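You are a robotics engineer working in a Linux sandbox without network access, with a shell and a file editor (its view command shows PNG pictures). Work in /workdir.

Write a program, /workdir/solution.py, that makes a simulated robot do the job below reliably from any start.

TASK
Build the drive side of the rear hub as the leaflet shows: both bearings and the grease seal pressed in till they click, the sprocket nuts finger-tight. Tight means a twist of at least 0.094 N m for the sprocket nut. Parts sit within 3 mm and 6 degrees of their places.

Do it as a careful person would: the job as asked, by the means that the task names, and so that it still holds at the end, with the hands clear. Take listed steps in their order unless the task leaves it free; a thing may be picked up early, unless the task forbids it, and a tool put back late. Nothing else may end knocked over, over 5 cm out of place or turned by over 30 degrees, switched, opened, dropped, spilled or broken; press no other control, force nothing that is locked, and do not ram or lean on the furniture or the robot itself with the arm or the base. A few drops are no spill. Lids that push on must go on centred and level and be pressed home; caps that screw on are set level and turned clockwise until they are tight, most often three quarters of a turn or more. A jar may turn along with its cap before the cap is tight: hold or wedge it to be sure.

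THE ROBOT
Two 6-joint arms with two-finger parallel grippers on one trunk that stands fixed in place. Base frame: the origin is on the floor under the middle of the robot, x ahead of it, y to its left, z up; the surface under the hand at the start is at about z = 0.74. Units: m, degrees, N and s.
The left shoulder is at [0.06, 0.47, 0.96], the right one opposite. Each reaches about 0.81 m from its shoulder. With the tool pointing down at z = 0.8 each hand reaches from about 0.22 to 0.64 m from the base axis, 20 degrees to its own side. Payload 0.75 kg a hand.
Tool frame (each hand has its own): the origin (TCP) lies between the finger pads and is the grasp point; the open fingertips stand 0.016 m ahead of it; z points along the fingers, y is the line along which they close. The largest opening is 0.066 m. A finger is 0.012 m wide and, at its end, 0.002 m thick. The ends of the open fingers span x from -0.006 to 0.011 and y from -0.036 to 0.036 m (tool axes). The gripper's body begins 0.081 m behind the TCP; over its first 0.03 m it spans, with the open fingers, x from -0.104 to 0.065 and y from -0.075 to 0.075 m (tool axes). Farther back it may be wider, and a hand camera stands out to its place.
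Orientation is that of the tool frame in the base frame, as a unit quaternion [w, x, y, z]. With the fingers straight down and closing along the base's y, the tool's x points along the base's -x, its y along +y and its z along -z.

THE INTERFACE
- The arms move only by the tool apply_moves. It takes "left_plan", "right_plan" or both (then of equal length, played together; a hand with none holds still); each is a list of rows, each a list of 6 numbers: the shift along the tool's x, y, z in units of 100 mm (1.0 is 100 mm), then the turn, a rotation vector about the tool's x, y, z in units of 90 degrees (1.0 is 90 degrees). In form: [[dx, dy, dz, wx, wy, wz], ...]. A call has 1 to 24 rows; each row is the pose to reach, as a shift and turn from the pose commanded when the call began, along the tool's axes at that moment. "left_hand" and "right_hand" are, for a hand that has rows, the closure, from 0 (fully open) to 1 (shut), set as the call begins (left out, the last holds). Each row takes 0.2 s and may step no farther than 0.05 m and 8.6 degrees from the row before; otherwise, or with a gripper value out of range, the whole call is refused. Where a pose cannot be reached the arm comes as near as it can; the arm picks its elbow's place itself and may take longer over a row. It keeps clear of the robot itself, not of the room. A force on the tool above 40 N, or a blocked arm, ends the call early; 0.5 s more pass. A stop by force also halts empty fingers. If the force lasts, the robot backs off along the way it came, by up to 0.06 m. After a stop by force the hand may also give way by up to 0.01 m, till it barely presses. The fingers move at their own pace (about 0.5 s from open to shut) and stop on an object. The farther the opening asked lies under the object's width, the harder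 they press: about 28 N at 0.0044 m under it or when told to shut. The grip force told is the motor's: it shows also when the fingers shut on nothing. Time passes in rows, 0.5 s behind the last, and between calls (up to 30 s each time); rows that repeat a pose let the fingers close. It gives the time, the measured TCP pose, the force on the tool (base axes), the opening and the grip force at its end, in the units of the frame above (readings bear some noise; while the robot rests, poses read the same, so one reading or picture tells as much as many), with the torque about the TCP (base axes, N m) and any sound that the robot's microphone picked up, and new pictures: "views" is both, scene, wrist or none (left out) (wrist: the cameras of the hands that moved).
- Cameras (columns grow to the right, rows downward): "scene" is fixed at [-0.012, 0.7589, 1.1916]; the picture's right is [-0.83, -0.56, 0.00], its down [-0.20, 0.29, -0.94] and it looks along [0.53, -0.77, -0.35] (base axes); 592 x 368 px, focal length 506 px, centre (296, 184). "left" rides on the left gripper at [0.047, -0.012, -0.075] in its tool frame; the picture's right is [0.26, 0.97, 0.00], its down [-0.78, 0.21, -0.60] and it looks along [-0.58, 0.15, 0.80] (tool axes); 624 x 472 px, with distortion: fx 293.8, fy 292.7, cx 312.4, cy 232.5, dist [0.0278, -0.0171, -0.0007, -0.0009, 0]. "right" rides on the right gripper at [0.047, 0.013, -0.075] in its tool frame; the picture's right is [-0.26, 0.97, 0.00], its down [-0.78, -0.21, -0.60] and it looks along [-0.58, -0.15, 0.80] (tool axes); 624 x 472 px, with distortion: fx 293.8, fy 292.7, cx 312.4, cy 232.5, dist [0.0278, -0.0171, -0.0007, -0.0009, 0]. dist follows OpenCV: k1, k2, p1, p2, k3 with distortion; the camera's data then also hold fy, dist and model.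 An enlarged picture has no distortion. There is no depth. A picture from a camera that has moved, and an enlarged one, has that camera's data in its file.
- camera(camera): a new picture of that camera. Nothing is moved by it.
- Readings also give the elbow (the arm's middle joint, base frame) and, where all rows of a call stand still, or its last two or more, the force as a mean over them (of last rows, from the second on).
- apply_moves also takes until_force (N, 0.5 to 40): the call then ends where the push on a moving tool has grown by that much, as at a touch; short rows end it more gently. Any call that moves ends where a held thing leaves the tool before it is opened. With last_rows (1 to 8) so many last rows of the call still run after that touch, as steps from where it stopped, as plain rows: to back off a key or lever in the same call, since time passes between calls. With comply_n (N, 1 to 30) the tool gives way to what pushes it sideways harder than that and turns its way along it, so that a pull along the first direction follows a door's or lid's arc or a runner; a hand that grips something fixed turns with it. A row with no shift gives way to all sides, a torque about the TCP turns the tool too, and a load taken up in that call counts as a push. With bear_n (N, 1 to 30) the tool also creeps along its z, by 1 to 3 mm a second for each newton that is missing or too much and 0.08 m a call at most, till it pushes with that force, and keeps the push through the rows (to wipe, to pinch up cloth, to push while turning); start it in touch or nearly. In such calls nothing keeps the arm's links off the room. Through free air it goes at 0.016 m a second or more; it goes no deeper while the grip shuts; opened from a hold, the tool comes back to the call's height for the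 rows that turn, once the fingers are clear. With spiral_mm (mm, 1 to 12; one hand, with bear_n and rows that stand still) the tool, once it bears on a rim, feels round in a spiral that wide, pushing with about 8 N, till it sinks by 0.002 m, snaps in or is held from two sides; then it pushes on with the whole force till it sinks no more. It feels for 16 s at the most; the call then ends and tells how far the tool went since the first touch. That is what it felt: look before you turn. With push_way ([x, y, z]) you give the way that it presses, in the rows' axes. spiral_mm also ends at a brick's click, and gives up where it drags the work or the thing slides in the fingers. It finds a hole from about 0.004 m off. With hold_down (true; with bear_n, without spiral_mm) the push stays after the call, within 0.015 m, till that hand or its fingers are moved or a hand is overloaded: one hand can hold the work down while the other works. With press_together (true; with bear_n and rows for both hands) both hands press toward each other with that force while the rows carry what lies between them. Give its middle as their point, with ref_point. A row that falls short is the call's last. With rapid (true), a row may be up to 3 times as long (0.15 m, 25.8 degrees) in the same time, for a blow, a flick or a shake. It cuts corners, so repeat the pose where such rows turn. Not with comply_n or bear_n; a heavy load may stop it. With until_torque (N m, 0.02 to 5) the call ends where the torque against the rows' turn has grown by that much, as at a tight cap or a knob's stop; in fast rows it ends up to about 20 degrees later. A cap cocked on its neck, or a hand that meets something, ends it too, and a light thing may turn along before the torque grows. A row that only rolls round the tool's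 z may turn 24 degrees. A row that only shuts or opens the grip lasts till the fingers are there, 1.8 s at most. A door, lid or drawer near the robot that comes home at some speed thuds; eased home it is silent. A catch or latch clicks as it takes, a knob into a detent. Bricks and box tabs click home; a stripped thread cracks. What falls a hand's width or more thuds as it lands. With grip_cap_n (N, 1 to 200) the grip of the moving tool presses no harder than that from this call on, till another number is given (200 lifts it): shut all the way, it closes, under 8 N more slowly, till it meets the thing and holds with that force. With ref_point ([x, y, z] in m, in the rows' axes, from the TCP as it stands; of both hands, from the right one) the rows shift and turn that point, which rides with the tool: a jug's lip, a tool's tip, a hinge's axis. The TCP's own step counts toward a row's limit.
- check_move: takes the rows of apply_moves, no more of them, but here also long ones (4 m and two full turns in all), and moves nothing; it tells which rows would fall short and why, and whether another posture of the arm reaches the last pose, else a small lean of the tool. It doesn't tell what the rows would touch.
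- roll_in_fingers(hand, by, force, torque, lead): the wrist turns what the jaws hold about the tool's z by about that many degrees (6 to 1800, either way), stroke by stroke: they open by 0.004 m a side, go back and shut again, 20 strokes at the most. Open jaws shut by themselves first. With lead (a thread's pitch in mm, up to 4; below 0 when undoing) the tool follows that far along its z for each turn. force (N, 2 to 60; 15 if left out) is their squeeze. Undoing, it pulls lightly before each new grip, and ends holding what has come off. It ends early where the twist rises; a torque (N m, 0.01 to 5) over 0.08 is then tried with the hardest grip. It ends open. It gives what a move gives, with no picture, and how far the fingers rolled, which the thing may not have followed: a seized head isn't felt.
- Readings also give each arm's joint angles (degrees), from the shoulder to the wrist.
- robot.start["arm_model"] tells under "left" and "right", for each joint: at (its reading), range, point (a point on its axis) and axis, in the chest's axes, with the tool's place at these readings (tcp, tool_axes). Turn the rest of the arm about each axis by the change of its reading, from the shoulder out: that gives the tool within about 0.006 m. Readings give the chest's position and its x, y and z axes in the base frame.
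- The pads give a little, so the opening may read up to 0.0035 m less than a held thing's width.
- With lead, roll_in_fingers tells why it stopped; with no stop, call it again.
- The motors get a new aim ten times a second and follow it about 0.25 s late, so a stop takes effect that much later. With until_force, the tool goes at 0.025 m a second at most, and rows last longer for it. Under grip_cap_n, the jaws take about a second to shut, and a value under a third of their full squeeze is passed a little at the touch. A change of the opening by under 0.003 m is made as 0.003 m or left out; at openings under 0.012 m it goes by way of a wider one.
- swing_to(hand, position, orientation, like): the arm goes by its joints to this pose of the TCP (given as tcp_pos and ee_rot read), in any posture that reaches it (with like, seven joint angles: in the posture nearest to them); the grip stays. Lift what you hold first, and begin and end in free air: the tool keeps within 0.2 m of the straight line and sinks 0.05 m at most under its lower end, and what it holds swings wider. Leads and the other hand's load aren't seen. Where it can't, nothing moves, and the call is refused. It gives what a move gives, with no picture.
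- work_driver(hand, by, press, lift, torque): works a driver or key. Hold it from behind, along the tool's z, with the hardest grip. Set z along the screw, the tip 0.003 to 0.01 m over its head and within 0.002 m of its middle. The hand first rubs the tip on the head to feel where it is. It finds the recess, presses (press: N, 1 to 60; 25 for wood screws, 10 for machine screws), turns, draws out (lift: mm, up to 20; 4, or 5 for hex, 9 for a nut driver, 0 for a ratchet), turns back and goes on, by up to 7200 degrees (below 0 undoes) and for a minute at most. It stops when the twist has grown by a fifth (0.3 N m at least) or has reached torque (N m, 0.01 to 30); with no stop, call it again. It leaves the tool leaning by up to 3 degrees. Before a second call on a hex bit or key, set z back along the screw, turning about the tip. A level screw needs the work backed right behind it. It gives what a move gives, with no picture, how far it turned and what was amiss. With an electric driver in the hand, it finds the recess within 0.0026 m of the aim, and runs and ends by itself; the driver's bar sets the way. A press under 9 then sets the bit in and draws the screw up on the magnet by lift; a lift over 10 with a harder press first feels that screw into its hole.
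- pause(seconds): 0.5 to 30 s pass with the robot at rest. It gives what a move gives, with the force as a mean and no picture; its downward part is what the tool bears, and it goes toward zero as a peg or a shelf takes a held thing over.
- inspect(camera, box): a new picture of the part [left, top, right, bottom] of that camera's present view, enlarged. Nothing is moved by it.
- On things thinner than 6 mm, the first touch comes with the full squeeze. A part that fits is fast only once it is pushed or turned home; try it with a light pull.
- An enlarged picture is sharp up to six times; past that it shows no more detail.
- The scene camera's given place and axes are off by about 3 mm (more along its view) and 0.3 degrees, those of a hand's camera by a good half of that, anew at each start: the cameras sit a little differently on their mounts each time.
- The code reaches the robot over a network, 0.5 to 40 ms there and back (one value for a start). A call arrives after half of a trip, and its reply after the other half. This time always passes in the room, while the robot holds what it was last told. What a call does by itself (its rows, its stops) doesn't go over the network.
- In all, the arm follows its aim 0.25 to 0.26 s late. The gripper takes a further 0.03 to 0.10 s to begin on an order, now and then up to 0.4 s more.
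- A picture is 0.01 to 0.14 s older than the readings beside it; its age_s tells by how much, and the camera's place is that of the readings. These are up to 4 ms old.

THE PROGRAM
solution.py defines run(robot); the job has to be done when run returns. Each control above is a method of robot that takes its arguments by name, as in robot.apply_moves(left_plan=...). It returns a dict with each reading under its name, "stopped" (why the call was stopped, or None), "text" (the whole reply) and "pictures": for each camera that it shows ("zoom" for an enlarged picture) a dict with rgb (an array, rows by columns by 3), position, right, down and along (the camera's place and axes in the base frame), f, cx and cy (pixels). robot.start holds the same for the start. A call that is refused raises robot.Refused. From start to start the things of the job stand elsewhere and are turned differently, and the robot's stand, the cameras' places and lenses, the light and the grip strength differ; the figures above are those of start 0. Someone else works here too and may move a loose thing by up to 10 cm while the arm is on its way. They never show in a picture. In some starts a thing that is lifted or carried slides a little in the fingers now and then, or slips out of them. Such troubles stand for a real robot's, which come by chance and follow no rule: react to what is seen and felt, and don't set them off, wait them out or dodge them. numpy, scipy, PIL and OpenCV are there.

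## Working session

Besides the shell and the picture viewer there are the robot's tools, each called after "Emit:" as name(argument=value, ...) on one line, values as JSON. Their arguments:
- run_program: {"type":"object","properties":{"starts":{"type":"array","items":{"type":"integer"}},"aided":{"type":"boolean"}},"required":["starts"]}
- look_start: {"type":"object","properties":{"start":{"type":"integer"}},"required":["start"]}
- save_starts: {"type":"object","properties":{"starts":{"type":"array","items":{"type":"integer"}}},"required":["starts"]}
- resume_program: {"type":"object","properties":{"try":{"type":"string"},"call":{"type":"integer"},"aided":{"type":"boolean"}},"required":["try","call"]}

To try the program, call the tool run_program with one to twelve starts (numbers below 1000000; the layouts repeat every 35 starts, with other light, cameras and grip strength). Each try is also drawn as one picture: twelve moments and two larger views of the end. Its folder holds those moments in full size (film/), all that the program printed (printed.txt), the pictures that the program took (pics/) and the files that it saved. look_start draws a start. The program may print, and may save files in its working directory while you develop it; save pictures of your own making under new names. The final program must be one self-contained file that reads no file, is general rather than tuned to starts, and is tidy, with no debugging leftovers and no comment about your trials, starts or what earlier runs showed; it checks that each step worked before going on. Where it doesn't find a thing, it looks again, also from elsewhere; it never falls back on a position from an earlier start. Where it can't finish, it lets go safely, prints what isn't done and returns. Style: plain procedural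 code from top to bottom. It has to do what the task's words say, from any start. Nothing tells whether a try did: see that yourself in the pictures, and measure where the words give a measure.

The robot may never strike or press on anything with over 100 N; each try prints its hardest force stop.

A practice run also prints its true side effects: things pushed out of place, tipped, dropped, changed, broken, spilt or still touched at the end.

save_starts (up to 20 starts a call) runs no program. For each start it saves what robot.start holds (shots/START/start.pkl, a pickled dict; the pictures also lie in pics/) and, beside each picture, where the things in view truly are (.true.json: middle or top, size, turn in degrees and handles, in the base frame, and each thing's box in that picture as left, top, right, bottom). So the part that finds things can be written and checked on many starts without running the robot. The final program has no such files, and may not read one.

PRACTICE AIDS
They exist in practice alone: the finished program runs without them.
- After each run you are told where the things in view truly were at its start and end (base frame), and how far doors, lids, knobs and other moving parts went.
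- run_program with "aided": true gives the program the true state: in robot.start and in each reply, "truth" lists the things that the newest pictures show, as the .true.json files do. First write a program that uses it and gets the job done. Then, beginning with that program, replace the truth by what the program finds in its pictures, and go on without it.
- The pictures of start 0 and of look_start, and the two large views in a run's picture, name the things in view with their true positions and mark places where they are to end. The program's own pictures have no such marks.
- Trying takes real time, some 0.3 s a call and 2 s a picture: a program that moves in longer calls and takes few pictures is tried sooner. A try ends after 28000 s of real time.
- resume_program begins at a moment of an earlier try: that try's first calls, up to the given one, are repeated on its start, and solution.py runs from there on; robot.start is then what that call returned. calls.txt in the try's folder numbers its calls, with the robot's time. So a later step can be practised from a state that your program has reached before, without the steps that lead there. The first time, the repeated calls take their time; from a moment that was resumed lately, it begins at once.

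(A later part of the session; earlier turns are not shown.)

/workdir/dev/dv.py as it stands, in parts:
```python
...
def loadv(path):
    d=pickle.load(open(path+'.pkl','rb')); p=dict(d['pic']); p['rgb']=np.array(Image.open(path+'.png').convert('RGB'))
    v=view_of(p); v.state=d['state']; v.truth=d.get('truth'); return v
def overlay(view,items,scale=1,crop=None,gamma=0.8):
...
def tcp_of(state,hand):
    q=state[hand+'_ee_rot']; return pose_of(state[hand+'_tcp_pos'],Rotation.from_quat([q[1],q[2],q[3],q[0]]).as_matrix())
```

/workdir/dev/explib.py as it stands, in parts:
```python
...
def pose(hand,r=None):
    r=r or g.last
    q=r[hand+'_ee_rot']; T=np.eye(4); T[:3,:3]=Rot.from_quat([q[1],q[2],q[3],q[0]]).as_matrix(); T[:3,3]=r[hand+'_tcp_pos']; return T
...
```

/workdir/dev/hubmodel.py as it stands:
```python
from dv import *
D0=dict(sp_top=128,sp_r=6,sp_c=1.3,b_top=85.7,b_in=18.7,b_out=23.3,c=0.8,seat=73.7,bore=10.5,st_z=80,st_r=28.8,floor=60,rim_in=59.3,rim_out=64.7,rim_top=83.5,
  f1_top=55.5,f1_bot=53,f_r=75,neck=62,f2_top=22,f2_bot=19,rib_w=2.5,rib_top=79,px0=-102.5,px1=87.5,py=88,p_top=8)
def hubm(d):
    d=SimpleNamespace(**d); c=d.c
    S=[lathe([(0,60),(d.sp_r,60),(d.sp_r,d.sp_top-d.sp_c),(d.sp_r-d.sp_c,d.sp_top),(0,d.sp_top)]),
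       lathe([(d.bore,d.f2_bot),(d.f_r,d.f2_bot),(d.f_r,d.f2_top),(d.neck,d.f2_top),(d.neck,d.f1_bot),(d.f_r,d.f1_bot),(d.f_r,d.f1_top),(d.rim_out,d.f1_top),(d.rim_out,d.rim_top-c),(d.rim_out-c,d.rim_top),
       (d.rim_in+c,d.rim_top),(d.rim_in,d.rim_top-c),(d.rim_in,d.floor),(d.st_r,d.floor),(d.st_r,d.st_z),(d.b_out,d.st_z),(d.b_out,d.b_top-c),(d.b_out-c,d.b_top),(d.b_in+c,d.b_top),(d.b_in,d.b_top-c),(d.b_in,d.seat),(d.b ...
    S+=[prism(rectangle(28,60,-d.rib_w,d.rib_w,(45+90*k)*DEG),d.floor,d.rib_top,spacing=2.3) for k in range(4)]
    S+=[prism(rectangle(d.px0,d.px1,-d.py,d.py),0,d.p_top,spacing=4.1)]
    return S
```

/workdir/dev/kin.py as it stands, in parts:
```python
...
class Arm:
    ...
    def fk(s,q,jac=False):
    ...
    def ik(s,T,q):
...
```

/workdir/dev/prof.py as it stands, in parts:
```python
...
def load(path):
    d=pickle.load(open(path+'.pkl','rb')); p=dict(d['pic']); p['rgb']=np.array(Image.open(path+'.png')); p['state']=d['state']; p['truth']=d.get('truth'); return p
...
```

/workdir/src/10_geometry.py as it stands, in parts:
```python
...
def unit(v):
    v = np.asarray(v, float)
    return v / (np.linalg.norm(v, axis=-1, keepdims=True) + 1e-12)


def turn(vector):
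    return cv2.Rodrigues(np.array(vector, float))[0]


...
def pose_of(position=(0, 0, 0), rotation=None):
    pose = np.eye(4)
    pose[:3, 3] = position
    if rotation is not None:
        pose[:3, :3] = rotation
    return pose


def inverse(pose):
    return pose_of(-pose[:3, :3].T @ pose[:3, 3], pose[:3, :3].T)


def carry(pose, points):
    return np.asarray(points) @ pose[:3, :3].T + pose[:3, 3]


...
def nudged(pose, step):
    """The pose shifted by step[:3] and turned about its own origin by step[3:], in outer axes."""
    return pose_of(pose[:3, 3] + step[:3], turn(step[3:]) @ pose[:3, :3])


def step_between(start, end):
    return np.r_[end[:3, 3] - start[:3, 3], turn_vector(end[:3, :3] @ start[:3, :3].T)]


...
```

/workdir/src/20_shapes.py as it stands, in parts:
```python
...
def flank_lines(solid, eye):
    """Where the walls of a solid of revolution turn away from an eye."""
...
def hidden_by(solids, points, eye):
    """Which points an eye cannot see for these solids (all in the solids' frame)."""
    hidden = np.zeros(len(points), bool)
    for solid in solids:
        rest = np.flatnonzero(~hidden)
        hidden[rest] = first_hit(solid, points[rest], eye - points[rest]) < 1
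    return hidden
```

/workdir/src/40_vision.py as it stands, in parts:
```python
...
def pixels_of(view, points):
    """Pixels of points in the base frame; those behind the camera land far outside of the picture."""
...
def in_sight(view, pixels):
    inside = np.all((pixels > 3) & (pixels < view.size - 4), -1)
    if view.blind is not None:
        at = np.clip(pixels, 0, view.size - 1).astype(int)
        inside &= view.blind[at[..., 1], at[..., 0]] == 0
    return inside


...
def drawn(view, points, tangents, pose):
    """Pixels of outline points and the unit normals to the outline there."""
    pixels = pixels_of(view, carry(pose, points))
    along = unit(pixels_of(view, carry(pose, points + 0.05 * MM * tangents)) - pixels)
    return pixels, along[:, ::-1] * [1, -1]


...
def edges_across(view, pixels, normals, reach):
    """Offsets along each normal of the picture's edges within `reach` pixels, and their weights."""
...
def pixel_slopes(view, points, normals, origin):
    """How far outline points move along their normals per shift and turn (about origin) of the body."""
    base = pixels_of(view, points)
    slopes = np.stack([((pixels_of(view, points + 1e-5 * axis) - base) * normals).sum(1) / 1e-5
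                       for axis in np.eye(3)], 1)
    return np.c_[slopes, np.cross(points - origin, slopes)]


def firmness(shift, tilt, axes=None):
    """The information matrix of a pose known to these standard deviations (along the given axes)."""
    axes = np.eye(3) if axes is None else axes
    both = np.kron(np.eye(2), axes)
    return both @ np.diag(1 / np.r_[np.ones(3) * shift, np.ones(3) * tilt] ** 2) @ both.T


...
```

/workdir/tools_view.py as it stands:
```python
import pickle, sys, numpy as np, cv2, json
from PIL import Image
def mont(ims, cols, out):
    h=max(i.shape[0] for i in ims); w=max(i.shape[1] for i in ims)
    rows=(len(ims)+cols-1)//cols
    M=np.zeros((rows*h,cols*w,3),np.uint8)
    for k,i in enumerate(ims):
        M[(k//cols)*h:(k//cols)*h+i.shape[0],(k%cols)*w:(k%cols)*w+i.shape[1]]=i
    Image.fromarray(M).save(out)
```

View /workdir/pics/m.png

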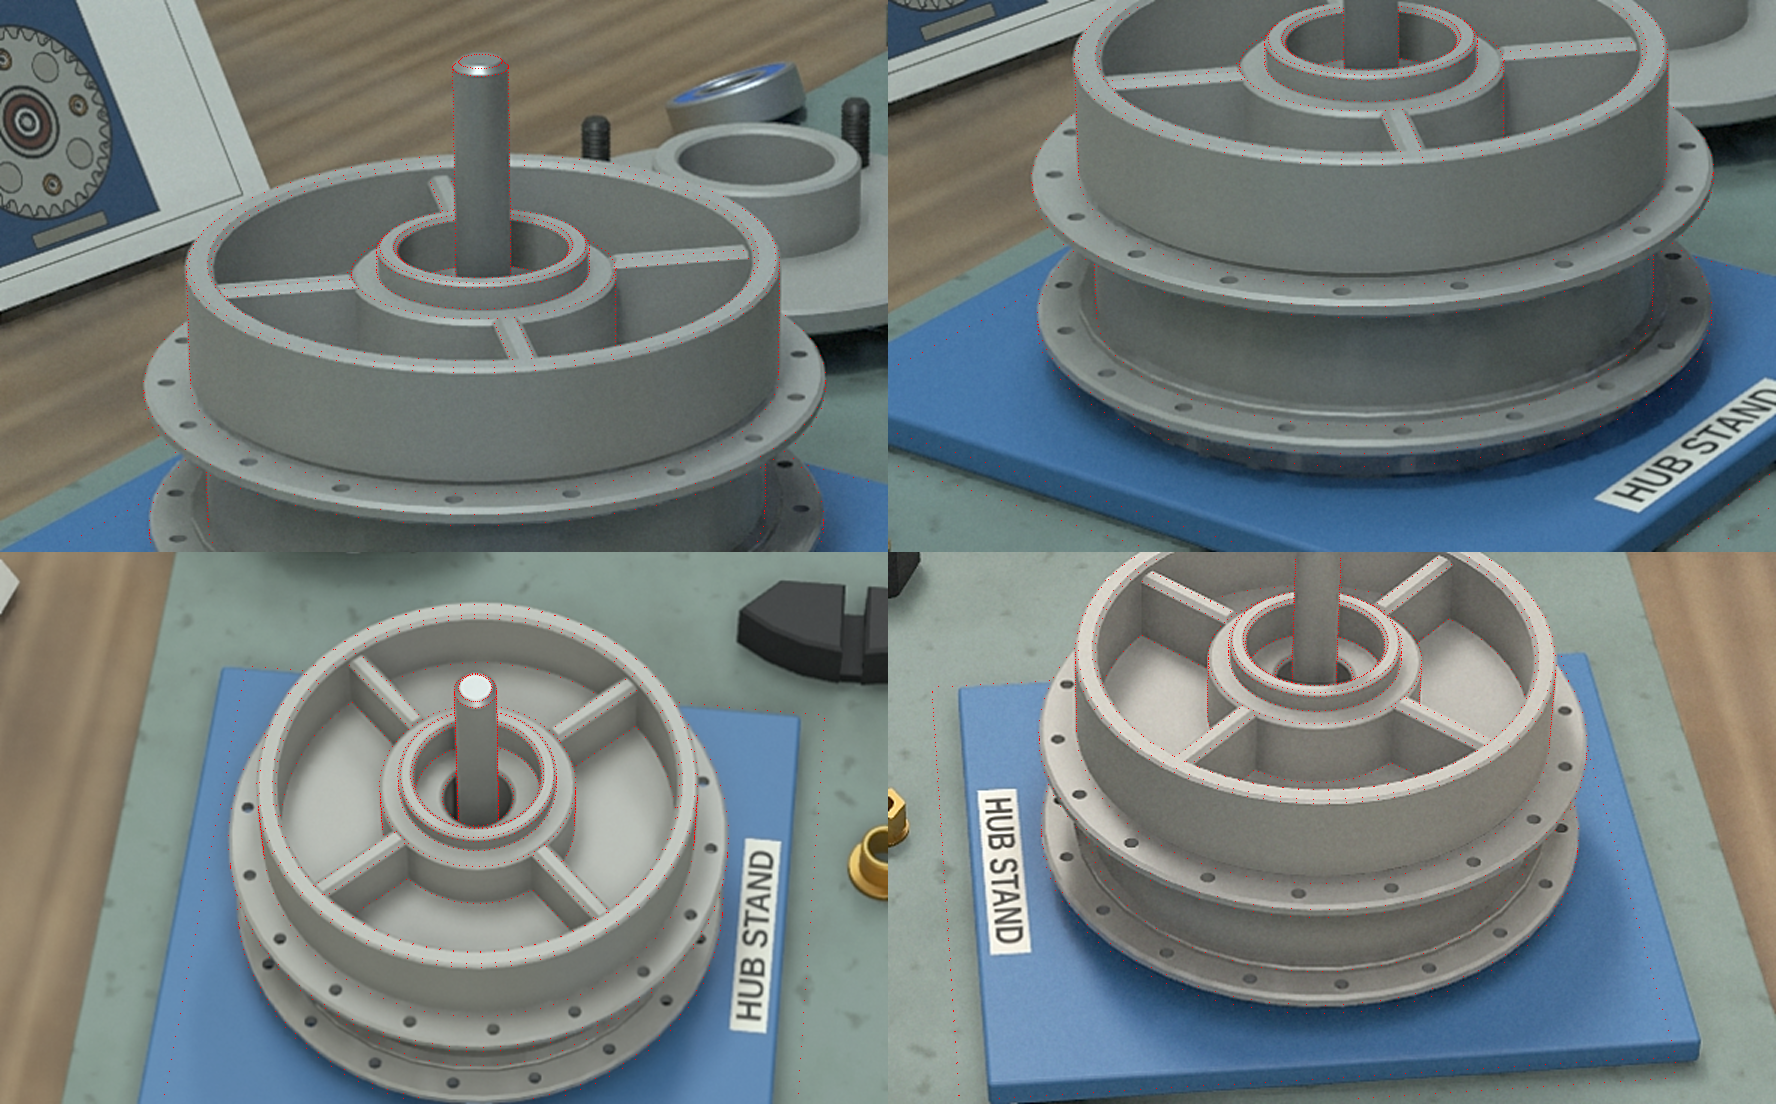

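```bash
cd /workdir; cat > /tmp/f.py <<'EOF'
import sys; sys.path.insert(0,'dev')
from dv import *
def finger_hulls(gap):
    H=[]
    secs=[(16,-3.5,8.5,0,2),(0,-8,12.3,1.0,9),(-20,-14.5,17,3,17.5),(-36,-20,22,4.5,24),(-43,-23,29,5.2,26),(-52,-25,30,6,27),(-60,-23,26,6,27),(-72,-20,22,4,25)]
    for side in (-1,1):
        R=[np.array([(x,side*(gap*500+y),z) for x in (x0,x1) for y in (y0,y1)])*MM for z,x0,x1,y0,y1 in secs]
        H+=[np.vstack([a,b]) for a,b in zip(R,R[1:])]
    return H
ims=[]
for n in ['own0','own0.7','own1']:
    v=loadv('runs/007_start0/'+n); T=tcp_of(v.state,'left'); gap=v.state['left_finger_gap']; print(gap, (inverse(T)@v.pose)[:3,3])
    im=(255*(v.rgb/255.)**0.5).astype(np.uint8); im=cv2.resize(im,None,fx=1.4,fy=1.4)
    for h in finger_hulls(gap):
        u=(pixels_of(v,carry(T,h))+.5)*1.4-.5; cv2.polylines(im,[cv2.convexHull(np.round(u).astype(np.int32))],True,(255,0,0),1)
    ims.append(im)
v=loadv('runs/008_start16/right05'); T=tcp_of(v.state,'right'); im=(255*(v.rgb/255.)**0.5).astype(np.uint8); im=cv2.resize(im,None,fx=1.4,fy=1.4)
print((inverse(T)@v.pose))
for h in finger_hulls(0.066):
    u=(pixels_of(v,carry(T,h))+.5)*1.4-.5; cv2.polylines(im,[cv2.convexHull(np.round(u).astype(np.int32))],True,(255,0,0),1)
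ims.append(im)
mont(ims,2,'pics/m.png')
EOF
python3 /tmp/f.py
```

```text
0.066 [ 0.0471 -0.012  -0.0761]
0.0198 [ 0.0471 -0.0121 -0.076 ]
0.0 [ 0.0471 -0.0121 -0.0762]
[[-0.2565 -0.7753 -0.5772  0.047 ]
 [ 0.9665 -0.206  -0.1529  0.0123]
 [-0.0004 -0.5971  0.8022 -0.076 ]
 [ 0.      0.      0.      1.    ]]
```

View /workdir/pics/m.png

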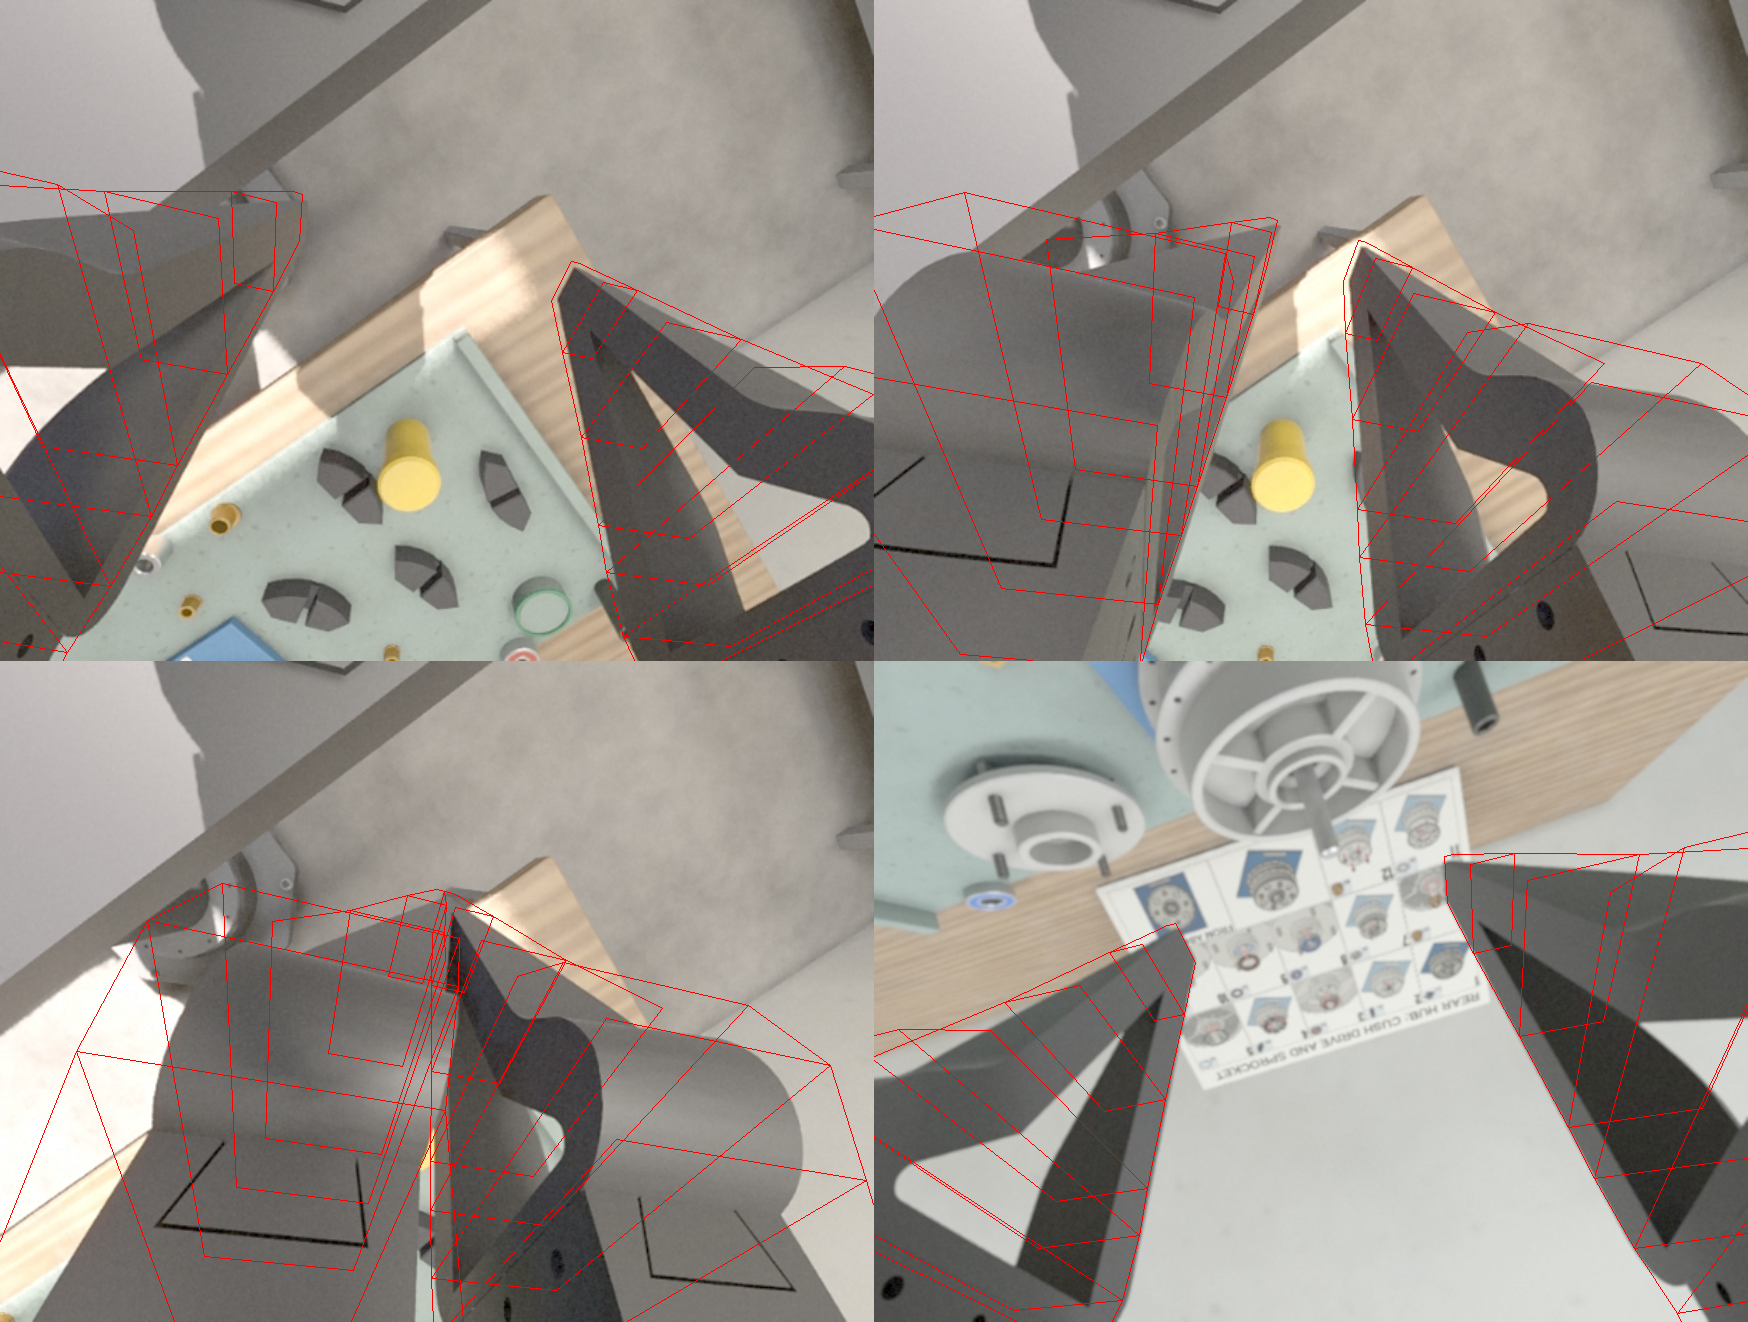

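```bash
cd /workdir; cat > src/30_hand_shape.py <<'EOF'


# Cross-sections of a finger in the tool's frame: z, least x, most x, inner y, outer y (from the finger's tip).
FINGER = np.array([(16, -3.5, 8.5, 0, 2), (0, -8, 12, 1, 8.5), (-20, -14.5, 16, 3, 16.5), (-36, -20, 20, 4.5, 23),
                   (-43, -23, 26, 5.2, 25), (-52, -25, 28, 6, 26), (-72, -22, 22, 4, 25)]) * MM


def finger_sections(gap):
    """The corners of those cross-sections, by finger, section and corner."""
    return np.array([[[(x, side * (gap / 2 + y), z) for x in (x0, x1) for y in (y0, y1)]
                      for z, x0, x1, y0, y1 in FINGER] for side in (-1, 1)])


def mask_fingers(view, tool, gap):
    view.blind = np.zeros(view.rgb.shape[:2], np.uint8) if view.blind is None else view.blind
    margin = 2 * round(view.focal[0] * 0.008) + 1
    for finger in pixels_of(view, carry(tool, finger_sections(gap))):
        for near, far in zip(finger, finger[1:]):
            hull = cv2.convexHull(np.round(np.clip(np.vstack([near, far]), -9000, 9000)).astype(np.int32))
            cv2.fillConvexPoly(view.blind, hull, 1)
            cv2.polylines(view.blind, [hull], True, 1, margin)
EOF
cat > /tmp/f.py <<'EOF'
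import sys; sys.path.insert(0,'dev')
from hubmodel import *
D0.update(px0=-95,px1=95,py=88,p_top=8)
S=hubm(D0); ims=[]; out=[]
for s,h in [(16,(0.48,0)),(14,(0.53,0.05))]:
  for hand in ('left','right'):
    for n in range(22):
        v=loadv(f'runs/008_start{s}/{hand}{n:02d}'); T=tcp_of(v.state,hand); mask_fingers(v,T,0.066)
        H=pose_of([*h,0.749]); best=None
        for a,b in [(0,0),(4,0),(-4,0),(0,4),(0,-4)]:
            H0=nudged(H,np.r_[0,0,0,a*DEG,b*DEG,0])
            r=fit([v],S,H0,firmness(15*MM,5*DEG),search=40,reaches=(10,7,4,3,3))
            if best is None or r.share>best.share: best=r
        r=best
        E=H@inverse(r.pose)   # true = E @ read
        d=step_between(T,E@T); out.append((s,hand,n,r.share,E@v.pose,T,v.state[hand+'_joint angles'],v.pose,r.firm))
        if n<7: print(s,hand,n,round(r.share,2),r.count,'dp',np.round(d[:3]*1000,1),'dr',np.round(d[3:]/DEG,1),'tool',np.round(T[:3,:3].T@d[3:]/DEG,1),np.round(v.state[hand+'_joint angles']))
        if n==1: ims.append(overlay(v,[(S,r.pose)],1.4))
print(np.sort([o[3] for o in out]).round(2))
pickle.dump(out,open('dev/cal.pkl','wb'))
mont(ims,2,'pics/m.png')
EOF
time python3 /tmp/f.py
```

```text
16 left 0 0.81 1157 dp [-1.6 -2.6  4.8] dr [-2.   0.9  2.8] tool [ 0.3 -1.1 -3.4] [ 49.   5.   0. 117.  -8.  11.  60.]
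16 left 1 0.8 1137 dp [ 1.  -1.3  3.5] dr [-1.9  0.6  2.5] tool [-0.2 -1.3 -2.9] [ 44.  16.   0. 100.  20.  24. -14.]
16 left 2 0.84 1196 dp [-0.6 -2.7  1.6] dr [-2.   0.5  1.7] tool [ 1.1  0.1 -2.5] [ 57.  26.   0.  72. -17.  60.  63.]
16 left 3 0.87 1214 dp [ 0.3 -3.5  2.3] dr [-1.7  0.6  1.8] tool [ 1.3 -0.1 -2.1] [54. 37.  0. 44. -7. 87. 33.]
16 left 4 0.79 1164 dp [-1.5 -2.6  2.3] dr [-2.1  0.9  1.7] tool [ 0.7  0.3 -2.8] [ 58.  16.   0.  97. -30.  36.  91.]
16 left 5 0.84 1134 dp [ 1.2 -0.1  2.6] dr [-0.9  0.8  2. ] tool [-1.2  0.  -2. ] [  25.   26.    0.   82.   46.   60. -135.]
16 left 6 0.88 1188 dp [-0.9 -2.5  1.9] dr [-1.4  0.5  1.9] tool [-1.2 -0.6 -2. ] [  38.   38.    0.   58.   18.   68. -105.]
16 right 0 0.73 996 dp [ 0.2 -0.7  2.9] dr [ 1.3  0.5 -1.1] tool [ 0.  -0.2  1.7] [ 63.  11.   0. 115. -69.  28.  57.]
16 right 1 0.8 1163 dp [ 0.4 -2.   0.5] dr [-0.5  1.2 -1.6] tool [-0.3  0.6  1.9] [ 37.  25.   0.  75.  25.  58. -70.]
16 right 2 0.74 1168 dp [-0.4 -1.1  1.4] dr [-0.1  0.2 -2.2] tool [0.6 0.2 2.2] [49. 41.  0. 55. -2. 66.  3.]
16 right 3 0.78 1170 dp [-0.2 -1.2  2. ] dr [-0.1  0.5 -1.8] tool [0.4 0.2 1.8] [48. 30.  0. 67.  2. 64. 34.]
16 right 4 0.8 1165 dp [ 0.6 -1.6  0.7] dr [-0.4  1.2 -1.7] tool [-0.4  0.7  2. ] [ 39.  22.   0.  79.  20.  54. -70.]
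16 right 5 0.72 1044 dp [-0.9  2.   2.3] dr [ 1.5 -0.5 -1.4] tool [ 0.1 -0.7  2. ] [ 73.  26.   0.  88. -56.  57. 102.]
16 right 6 0.69 1068 dp [-0.2 -0.3  2.8] dr [ 1.5 -0.1 -1.5] tool [ 0.5 -0.2  2.1] [ 67.  26.   0.  91. -56.  46.  40.]
14 left 0 0.77 1144 dp [ -7.5 -12.1   0.7] dr [ 2.2 -3.  -1.6] tool [-0.2 -1.6  3.7] [ 43.   4.   0. 118. -10.  11.  61.]
14 left 1 0.75 1123 dp [-3.1 -6.3 -1.4] dr [ 2.1 -3.1 -2. ] tool [-1.3 -0.7  4. ] [ 37.  17.   0. 100.  20.  24. -15.]
14 left 2 0.81 1197 dp [-1.6 -5.7  0.4] dr [ 1.9 -2.8 -2.6] tool [-0.2 -2.4  3.5] [ 50.  26.   0.  71. -17.  61.  63.]
14 left 3 0.83 1203 dp [ 1.  -2.7  0.7] dr [ 1.5 -2.1 -2.1] tool [-1.4 -1.6  2.6] [48. 36.  0. 45. -7. 86. 33.]
14 left 4 0.79 1155 dp [-4.  -9.   1.1] dr [ 2.  -2.5 -2.9] tool [ 0.8 -1.4  4.1] [ 52.  16.   0.  97. -31.  36.  92.]
14 left 5 0.76 1139 dp [-2.2 -4.9 -5.6] dr [ 2.4 -2.7 -2.3] tool [1.2 1.7 3.7] [  19.   26.    0.   81.   46.   60. -134.]
14 left 6 0.78 1182 dp [-0.3 -5.8 -3.6] dr [ 2.1 -2.8 -2.4] tool [0.1 2.3 3.5] [  32.   37.    0.   58.   18.   68. -106.]
14 right 0 0.78 1010 dp [ 2.2 -2.8 -0.4] dr [-3.2 -0.8  2.5] tool [-0.3  0.7 -4.1] [ 60.  22.   0.  99. -60.  28.  45.]
14 right 1 0.86 1170 dp [-0.4 -0.4 -1.8] dr [-0.8 -1.6  3.3] tool [-0.4  0.3 -3.7] [ 38.  44.   0.  43.  21.  69. -62.]
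14 right 2 0.84 1152 dp [-0.3 -0.1 -1.6] dr [-1.2 -1.3  3.4] tool [-0.6  0.5 -3.7] [ 40.  40.   0.  51.  17.  65. -65.]
14 right 3 0.73 1031 dp [ 2.7 -2.1 -1.6] dr [-3.5 -0.4  2.2] tool [ 0.6 -0.1 -4.1] [ 70.  39.   0.  66. -52.  61.  91.]
14 right 4 0.76 1072 dp [ 2.7 -2.6 -1.7] dr [-3.3 -0.3  2.7] tool [-0.2  0.4 -4.3] [ 64.  39.   0.  69. -49.  50.  29.]
14 right 5 0.79 1173 dp [ 2.5 -0.6 -0.5] dr [-2.4  0.2  3.3] tool [ 0.4  1.  -4. ] [ 59.  39.   0.  48. -18.  73.  36.]
14 right 6 0.86 1221 dp [ 0.1 -0.  -0.8] dr [-0.9 -1.7  3. ] tool [ 0.3  0.4 -3.5] [35. 38.  0. 53. 24. 65.  2.]
[0.69 0.72 0.72 0.73 0.73 0.74 0.74 0.74 0.75 0.75 0.75 0.75 0.75 0.75 0.75 0.75 0.76 0.76 0.76 0.76 0.76 0.76 0.76 0.76 0.76 0.76 0.77 0.77 0.77 0.78 0.78 0.78 0.78 0.78 0.78 0.78 0.78 0.79 0.79
 0.79 0.79 0.79 0.79 0.79 0.79 0.79 0.8  0.8  0.8  0.8  0.8  0.8  0.8  0.81 0.81 0.81 0.81 0.81 0.81 0.82 0.82 0.82 0.83 0.83 0.83 0.83 0.84 0.84 0.84 0.84 0.84 0.84 0.84 0.84 0.85 0.85 0.86 0.86
 0.86 0.86 0.86 0.86 0.87 0.88 0.88 0.89 0.89 0.89]
real	1m12.910s
user	1m10.115s
sys	0m0.794s
```

```bash
cd /workdir; cat > /tmp/g.py <<'EOF'
import sys; sys.path.insert(0,'dev')
from dv import *
from kin import Arm,J
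from scipy.optimize import least_squares
out=pickle.load(open('dev/cal.pkl','rb'))
def grav(A,q):
    T,Jm,P,Ax=A.fk(q,True)
    ms=[(1,(P[1]+P[2])/2+(P[2]-P[1])*0.15,0.8),(2,P[2]+(P[4]-P[2])*0.35,0.5),(3,P[2]+(P[4]-P[2])*0.8,0.4),(5,T[:3,3]-0.115*T[:3,2]-0.012*T[:3,0],0.75)]
    tau=np.zeros(6)
    for j,c,m in ms:
        for i in range(j+1): tau[i]+=Ax[i]@np.cross(c-P[i],[0,0,-9.81*m])
    return tau
for s,h in [(16,(0.48,0)),(14,(0.53,0.05))]:
  st=pickle.load(open(f'runs/008_start{s}/start.pkl','rb'))
  for hand in ('left','right'):
    A=Arm(st['arm_model'][hand]); O=[o for o in out if o[0]==s and o[1]==hand]
    Q=[A.ik(o[5],np.array(o[6])[J]) for o in O]; TAU=[grav(A,q) for q in Q]
    for mode in ('off','off+flex','off+flex+play'):
        def res(x):
            R=[]
            for o,q,tau in zip(O,Q,TAU):
                dq=x[:6]+(x[12:18]*tau if 'flex' in mode else 0)+(x[18:24]*np.tanh(tau/0.05) if 'play' in mode else 0)
                T=A.fk(q+dq); C=T@inverse(o[5])@o[7]@pose_of(x[6:9]*MM,turn(x[9:12]*DEG))
                Tt=T@inverse(C)@o[4]
                d=step_between(T,Tt); R.append(np.r_[d[:3]/MM/0.5,d[3:]/DEG/0.2])
            return np.r_[np.ravel(R),x[:6]/3,x[6:9]/2,x[9:12]/0.3,x[12:]/1]
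        r=least_squares(res,np.zeros(24)); R=r.fun[:6*len(O)].reshape(-1,6)*[.5,.5,.5,.2,.2,.2]
        x=r.x
        print(s,hand,mode,'rms',R.std(0).round(2),'off',x[:6].round(2),'cam',x[6:12].round(1), ('flex',x[13:17].round(2).tolist()) if 'flex' in mode else '',('play',x[21:24].round(2).tolist()) if 'play' in mode else '')
    print('   tau range',np.min(TAU,0).round(2),np.max(TAU,0).round(2))
EOF
python3 /tmp/g.py
```

```text
16 left off rms [0.84 0.64 1.01 0.24 0.23 0.22] off [-0.06 -0.26  0.22  0.82 -0.88  1.91] cam [-0.4 -0.   0.2 -0.1 -0.  -0. ]  
16 left off+flex rms [0.72 0.67 0.95 0.22 0.21 0.18] off [-0.06 -0.82  0.73  0.87 -0.81  1.9 ] cam [-0.3 -0.3  0.6 -0.2 -0.  -0. ] ('flex', [0.06, -0.12, 0.58, -0.09]) 
16 left off+flex+play rms [0.72 0.64 0.93 0.23 0.2  0.17] off [-0.06 -0.68  0.56  0.87 -0.87  1.92] cam [-0.3 -0.1  0.5 -0.2 -0.  -0. ] ('flex', [0.05, -0.08, 0.62, -0.24]) ('play', [-0.03, 0.07, 0.46])
   tau range [ 0.    5.4   3.39 -0.43 -0.   -0.05] [0.   9.54 3.99 0.24 0.48 0.05]
16 right off rms [0.67 1.09 0.58 0.25 0.22 0.16] off [ 0.07  0.38 -0.74 -0.54  0.62  2.13] cam [-0.6  0.6 -2.6  0.2  0.1  0.1]  
16 right off+flex rms [0.68 1.   0.53 0.26 0.23 0.14] off [ 0.07  0.49  0.57 -0.55  0.51  2.15] cam [-0.7  0.6 -2.7  0.3  0.1  0.1] ('flex', [-0.01, -0.36, -0.42, 0.61]) 
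16 right off+flex+play rms [0.65 0.94 0.52 0.26 0.23 0.17] off [ 0.07  0.46  0.33 -0.55  0.54  2.17] cam [-0.6  0.6 -2.7  0.3  0.1  0.1] ('flex', [-0.01, -0.3, 0.42, 0.64]) ('play', [-0.22, -0.06, 0.24])
   tau range [ 0.    5.87  3.44 -0.35 -0.06 -0.05] [0.   9.52 3.95 0.45 0.34 0.05]
14 left off rms [0.7  1.02 1.62 0.44 0.32 0.25] off [ 1.3  -0.04 -0.   -2.7  -0.8  -0.99] cam [ 1.3 -2.   1.4 -0.1  0.2  0.1]  
14 left off+flex rms [0.7  1.04 1.6  0.44 0.29 0.21] off [ 1.3  -0.1  -0.45 -2.69 -0.81 -0.98] cam [ 1.3 -1.9  1.4 -0.1  0.2  0.1] ('flex', [0.0, 0.13, 0.27, 0.01]) 
14 left off+flex+play rms [0.7  1.02 1.58 0.45 0.29 0.18] off [ 1.3  -0.03 -0.49 -2.7  -0.96 -0.95] cam [ 1.3 -1.7  1.3 -0.1  0.2  0.1] ('flex', [-0.0, 0.16, 0.35, -0.18]) ('play', [-0.04, 0.17, 0.48])
   tau range [ 0.    5.35  3.4  -0.43  0.01 -0.05] [0.   9.57 3.99 0.24 0.48 0.05]
14 right off rms [1.12 1.03 0.9  0.31 0.31 0.25] off [-0.19  0.08 -0.15  0.11  0.49 -4.06] cam [ 0.1 -0.5  1.2  0.2  0.1 -0. ]  
14 right off+flex rms [0.99 0.96 0.8  0.29 0.35 0.24] off [-0.2  -0.41  2.52  0.11  0.48 -4.02] cam [ 0.  -0.6  0.7  0.3  0.1 -0. ] ('flex', [0.07, -0.72, -0.72, 0.02]) 
14 right off+flex+play rms [0.97 0.94 0.78 0.25 0.34 0.29] off [-0.19 -0.33  2.22  0.09  0.69 -4.  ] cam [ 0.  -0.4  0.7  0.2  0.1 -0. ] ('flex', [0.06, -0.7, -0.19, 0.1]) ('play', [-0.13, -0.23, 0.46])
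   tau range [ 0.    7.02  3.62 -0.36  0.04 -0.05] [0.   9.58 4.05 0.46 0.41 0.05]
```

```bash
cd /workdir; cat > dev/ba.py <<'EOF'
from dv import *
def allpts(S,eye):
    P=[s.points for s in S]; T=[s.tangents for s in S]; O=[s.outward for s in S]
    for s in S:
        if s.round:
            for a,b,n in flank_lines(s,eye):
                f=(np.arange(16)[:,None]+.5)/16; P.append(a+f*(b-a)); T.append(np.tile(unit(b-a),(16,1))); O.append(np.tile(n,(16,1)))
    return np.vstack(P),np.vstack(T),np.vstack(O)
def bundle(model,D,free,obs,iters=4,width=(1.5,1.0,0.8,0.7,0.7,0.7),intr=False,prior=3.0):
    """obs: list of SimpleNamespace(view,pose,firm,screens,expected,[cam])"""
    D=dict(D); cams=sorted({o.cam for o in obs}) if intr else []; n=len(free)+4*len(cams)
    for it in range(iters):
        w=width[min(it,len(width)-1)]
        S=model(D); Sd=[model({**D,k:D[k]+0.002}) for k in free]
        H=np.eye(n)/prior**2; g=np.zeros(n); st=[]; sh=[]
        for o in obs:
            v=o.view; eye=carry(inverse(o.pose),v.pose[:3,3]); P,T,O=allpts(S,eye)
            k=np.flatnonzero(in_sight(v,pixels_of(v,carry(o.pose,P)))); pr=P+0.15*MM*O
            k=k[~hidden_by(S,pr[k],eye)]
            for oth,tp in getattr(o,'screens',()):
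                rel=inverse(tp)@o.pose; k=k[~hidden_by(oth,carry(rel,pr[k]),carry(rel,eye))]
            px,nr=drawn(v,P[k],T[k],o.pose); A=pixel_slopes(v,carry(o.pose,P[k]),nr,o.pose[:3,3])
            B=np.zeros((len(k),n))
            for j,s in enumerate(Sd):
                Pj=allpts(s,eye)[0]
                if len(Pj)==len(P): B[:,j]=((pixels_of(v,carry(o.pose,Pj[k]))-px)*nr).sum(1)/0.002
            if intr:
                j=len(free)+4*cams.index(o.cam); c=px-v.centre
                B[:,j]=(c*nr).sum(1)/100; B[:,j+1:j+3]=nr; B[:,j+3]=(c*nr).sum(1)*((c/v.focal)**2).sum(1)/100
            where,wt=edges_across(v,px,nr,int(3*w+1)); vote=wt*np.exp(-.5*(where/w)**2); vote/=vote.sum(1,keepdims=True)+0.15
            W=vote.sum(1); y=(vote*where).sum(1); sh.append(np.sqrt((vote*where**2).sum()/W.sum()))
            Aa=A.T*W@A+o.firm; Ab=A.T*W@B; ga=A.T@y+o.firm@step_between(o.pose,o.expected); Ai=np.linalg.inv(Aa)
            H+=B.T*W@B-Ab.T@Ai@Ab; g+=B.T@y-Ab.T@Ai@ga; st.append((Ai,Ab,ga))
        x=np.linalg.solve(H,g)
        for o,(Ai,Ab,ga) in zip(obs,st): o.pose=nudged(o.pose,Ai@(ga-Ab@x))
        for j,k in enumerate(free): D[k]=round(float(D[k]+x[j]),3)
        if intr:
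            for o in obs:
                j=len(free)+4*cams.index(o.cam); o.view.focal=o.view.focal*(1+x[j]/100); o.view.centre=o.view.centre+x[j+1:j+3]; o.view.lens=o.view.lens+[x[j+3]/100,0,0,0,0]
    print('rms',np.mean(sh).round(3)); sd=np.sqrt(np.diag(np.linalg.inv(H)))
    print(', '.join(f'{k}={D[k]:.2f}' for j,k in enumerate(free)))
    for c in cams:
        v=[o for o in obs if o.cam==c][0].view; print(c,v.focal,v.centre,v.lens[:2])
    return D
EOF
cat > /tmp/f.py <<'EOF'
import sys; sys.path.insert(0,'dev')
from hubmodel import *
from ba import *
D0.update(px0=-95,px1=95,py=88,p_top=8)
out=pickle.load(open('dev/cal.pkl','rb')); obs=[]
Hs={16:(0.48,0),14:(0.53,0.05)}
for o in out:
    v=loadv(f'runs/008_start{o[0]}/{o[1]}{o[2]:02d}'); mask_fingers(v,o[5],0.066); v.pose=o[4]; H=pose_of([*Hs[o[0]],0.749])
    obs.append(SimpleNamespace(view=v,pose=H,expected=H,firm=firmness(0.02,0.1),cam=(o[0],o[1])))
free=[k for k in D0 if k not in('rim_top','rim_out')]
D=bundle(hubm,D0,free,obs,iters=6,width=(2,1.5,1.2,1,.8,.7))
D=bundle(hubm,D,free,obs,iters=8,width=(.7,),intr=True)
json.dump(D,open('dev/hubD.json','w'))
out2=[o[:4]+(b.expected@inverse(b.pose)@o[4],)+o[5:] for o,b in zip(out,obs)]
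pickle.dump(out2,open('dev/cal2.pkl','wb'))
S=hubm(D)
mont([overlay(obs[i].view,[(S,obs[i].pose)],3,crop=(170,0,470,200)) for i in (3,24,45,68)],2,'pics/m.png')
EOF
time python3 /tmp/f.py; sed -i 's#dev/cal.pkl#dev/cal2.pkl#' /tmp/g.py; python3 /tmp/g.py | grep -v "tau\|play"
```

```text
rms 0.504
sp_top=128.64, sp_r=6.00, sp_c=0.03, b_top=85.87, b_in=18.90, b_out=22.52, c=-0.03, seat=74.43, bore=10.28, st_z=79.89, st_r=28.92, floor=61.45, rim_in=59.10, f1_top=56.59, f1_bot=56.37, f_r=75.11, neck=62.48, f2_top=22.74, f2_bot=22.71, rib_w=2.99, rib_top=80.10, px0=-95.08, px1=96.05, py=85.95, p_top=8.99
rms 0.482
sp_top=128.65, sp_r=6.01, sp_c=0.00, b_top=85.92, b_in=18.89, b_out=22.50, c=-0.03, seat=74.52, bore=10.26, st_z=79.96, st_r=28.91, floor=61.57, rim_in=59.05, f1_top=56.50, f1_bot=56.27, f_r=75.08, neck=62.57, f2_top=22.61, f2_bot=22.57, rib_w=3.00, rib_top=80.20, px0=-95.09, px1=94.91, py=84.97, p_top=10.54
(14, 'left') [295.7075 294.6003] [311.7989 233.5992] [ 0.0261 -0.0171]
(14, 'right') [294.6586 293.5554] [312.309 234.132] [ 0.0241 -0.0171]
(16, 'left') [296.7092 295.5983] [311.9481 233.8436] [ 0.0288 -0.0171]
(16, 'right') [296.2672 295.158 ] [312.7572 233.4848] [ 0.0257 -0.0171]
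16 left off rms [0.8  0.67 0.48 0.16 0.09 0.09] off [-0.1  -0.45  0.38  0.84 -0.91  1.79] cam [-0.6  2.5 -1.5  0.1 -0.  -0.1]  
16 left off+flex rms [0.6  0.56 0.48 0.16 0.11 0.12] off [-0.11 -1.12  1.73  0.9  -0.82  1.77] cam [-0.6  2.  -1.   0.1 -0.  -0. ] ('flex', [0.07, -0.35, 0.46, -0.07]) 
16 right off rms [0.64 1.02 0.58 0.19 0.2  0.17] off [ 0.13  0.2  -0.68 -0.63  0.63  2.18] cam [-0.3  2.3 -3.6  0.4  0.1  0.1]  
16 right off+flex rms [0.5  0.86 0.54 0.22 0.2  0.17] off [ 0.15  0.15  2.   -0.68  0.55  2.23] cam [-0.4  2.  -3.6  0.5  0.1  0.1] ('flex', [0.01, -0.73, -0.43, 0.7]) 
14 left off rms [0.65 0.61 0.63 0.27 0.15 0.09] off [ 1.26 -0.1   0.05 -2.68 -0.82 -1.16] cam [1.1 0.5 0.1 0.1 0.2 0.1]  
14 left off+flex rms [0.57 0.63 0.61 0.27 0.15 0.09] off [ 1.26 -0.38  0.9  -2.66 -0.8  -1.16] cam [1.2 0.3 0.4 0.1 0.2 0.1] ('flex', [0.03, -0.22, 0.16, 0.09]) 
14 right off rms [0.75 0.61 0.58 0.15 0.18 0.18] off [-0.21 -0.19  0.22  0.1   0.33 -4.23] cam [0.4 1.5 1.2 0.1 0.1 0. ]  
14 right off+flex rms [0.55 0.42 0.5  0.17 0.21 0.16] off [-0.21 -0.58  4.14  0.09  0.27 -4.2 ] cam [0.4 1.3 0.9 0.2 0.1 0. ] ('flex', [0.06, -1.05, -0.5, 0.45]) 
real	0m49.284s
user	1m13.370s
sys	0m1.047s
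```

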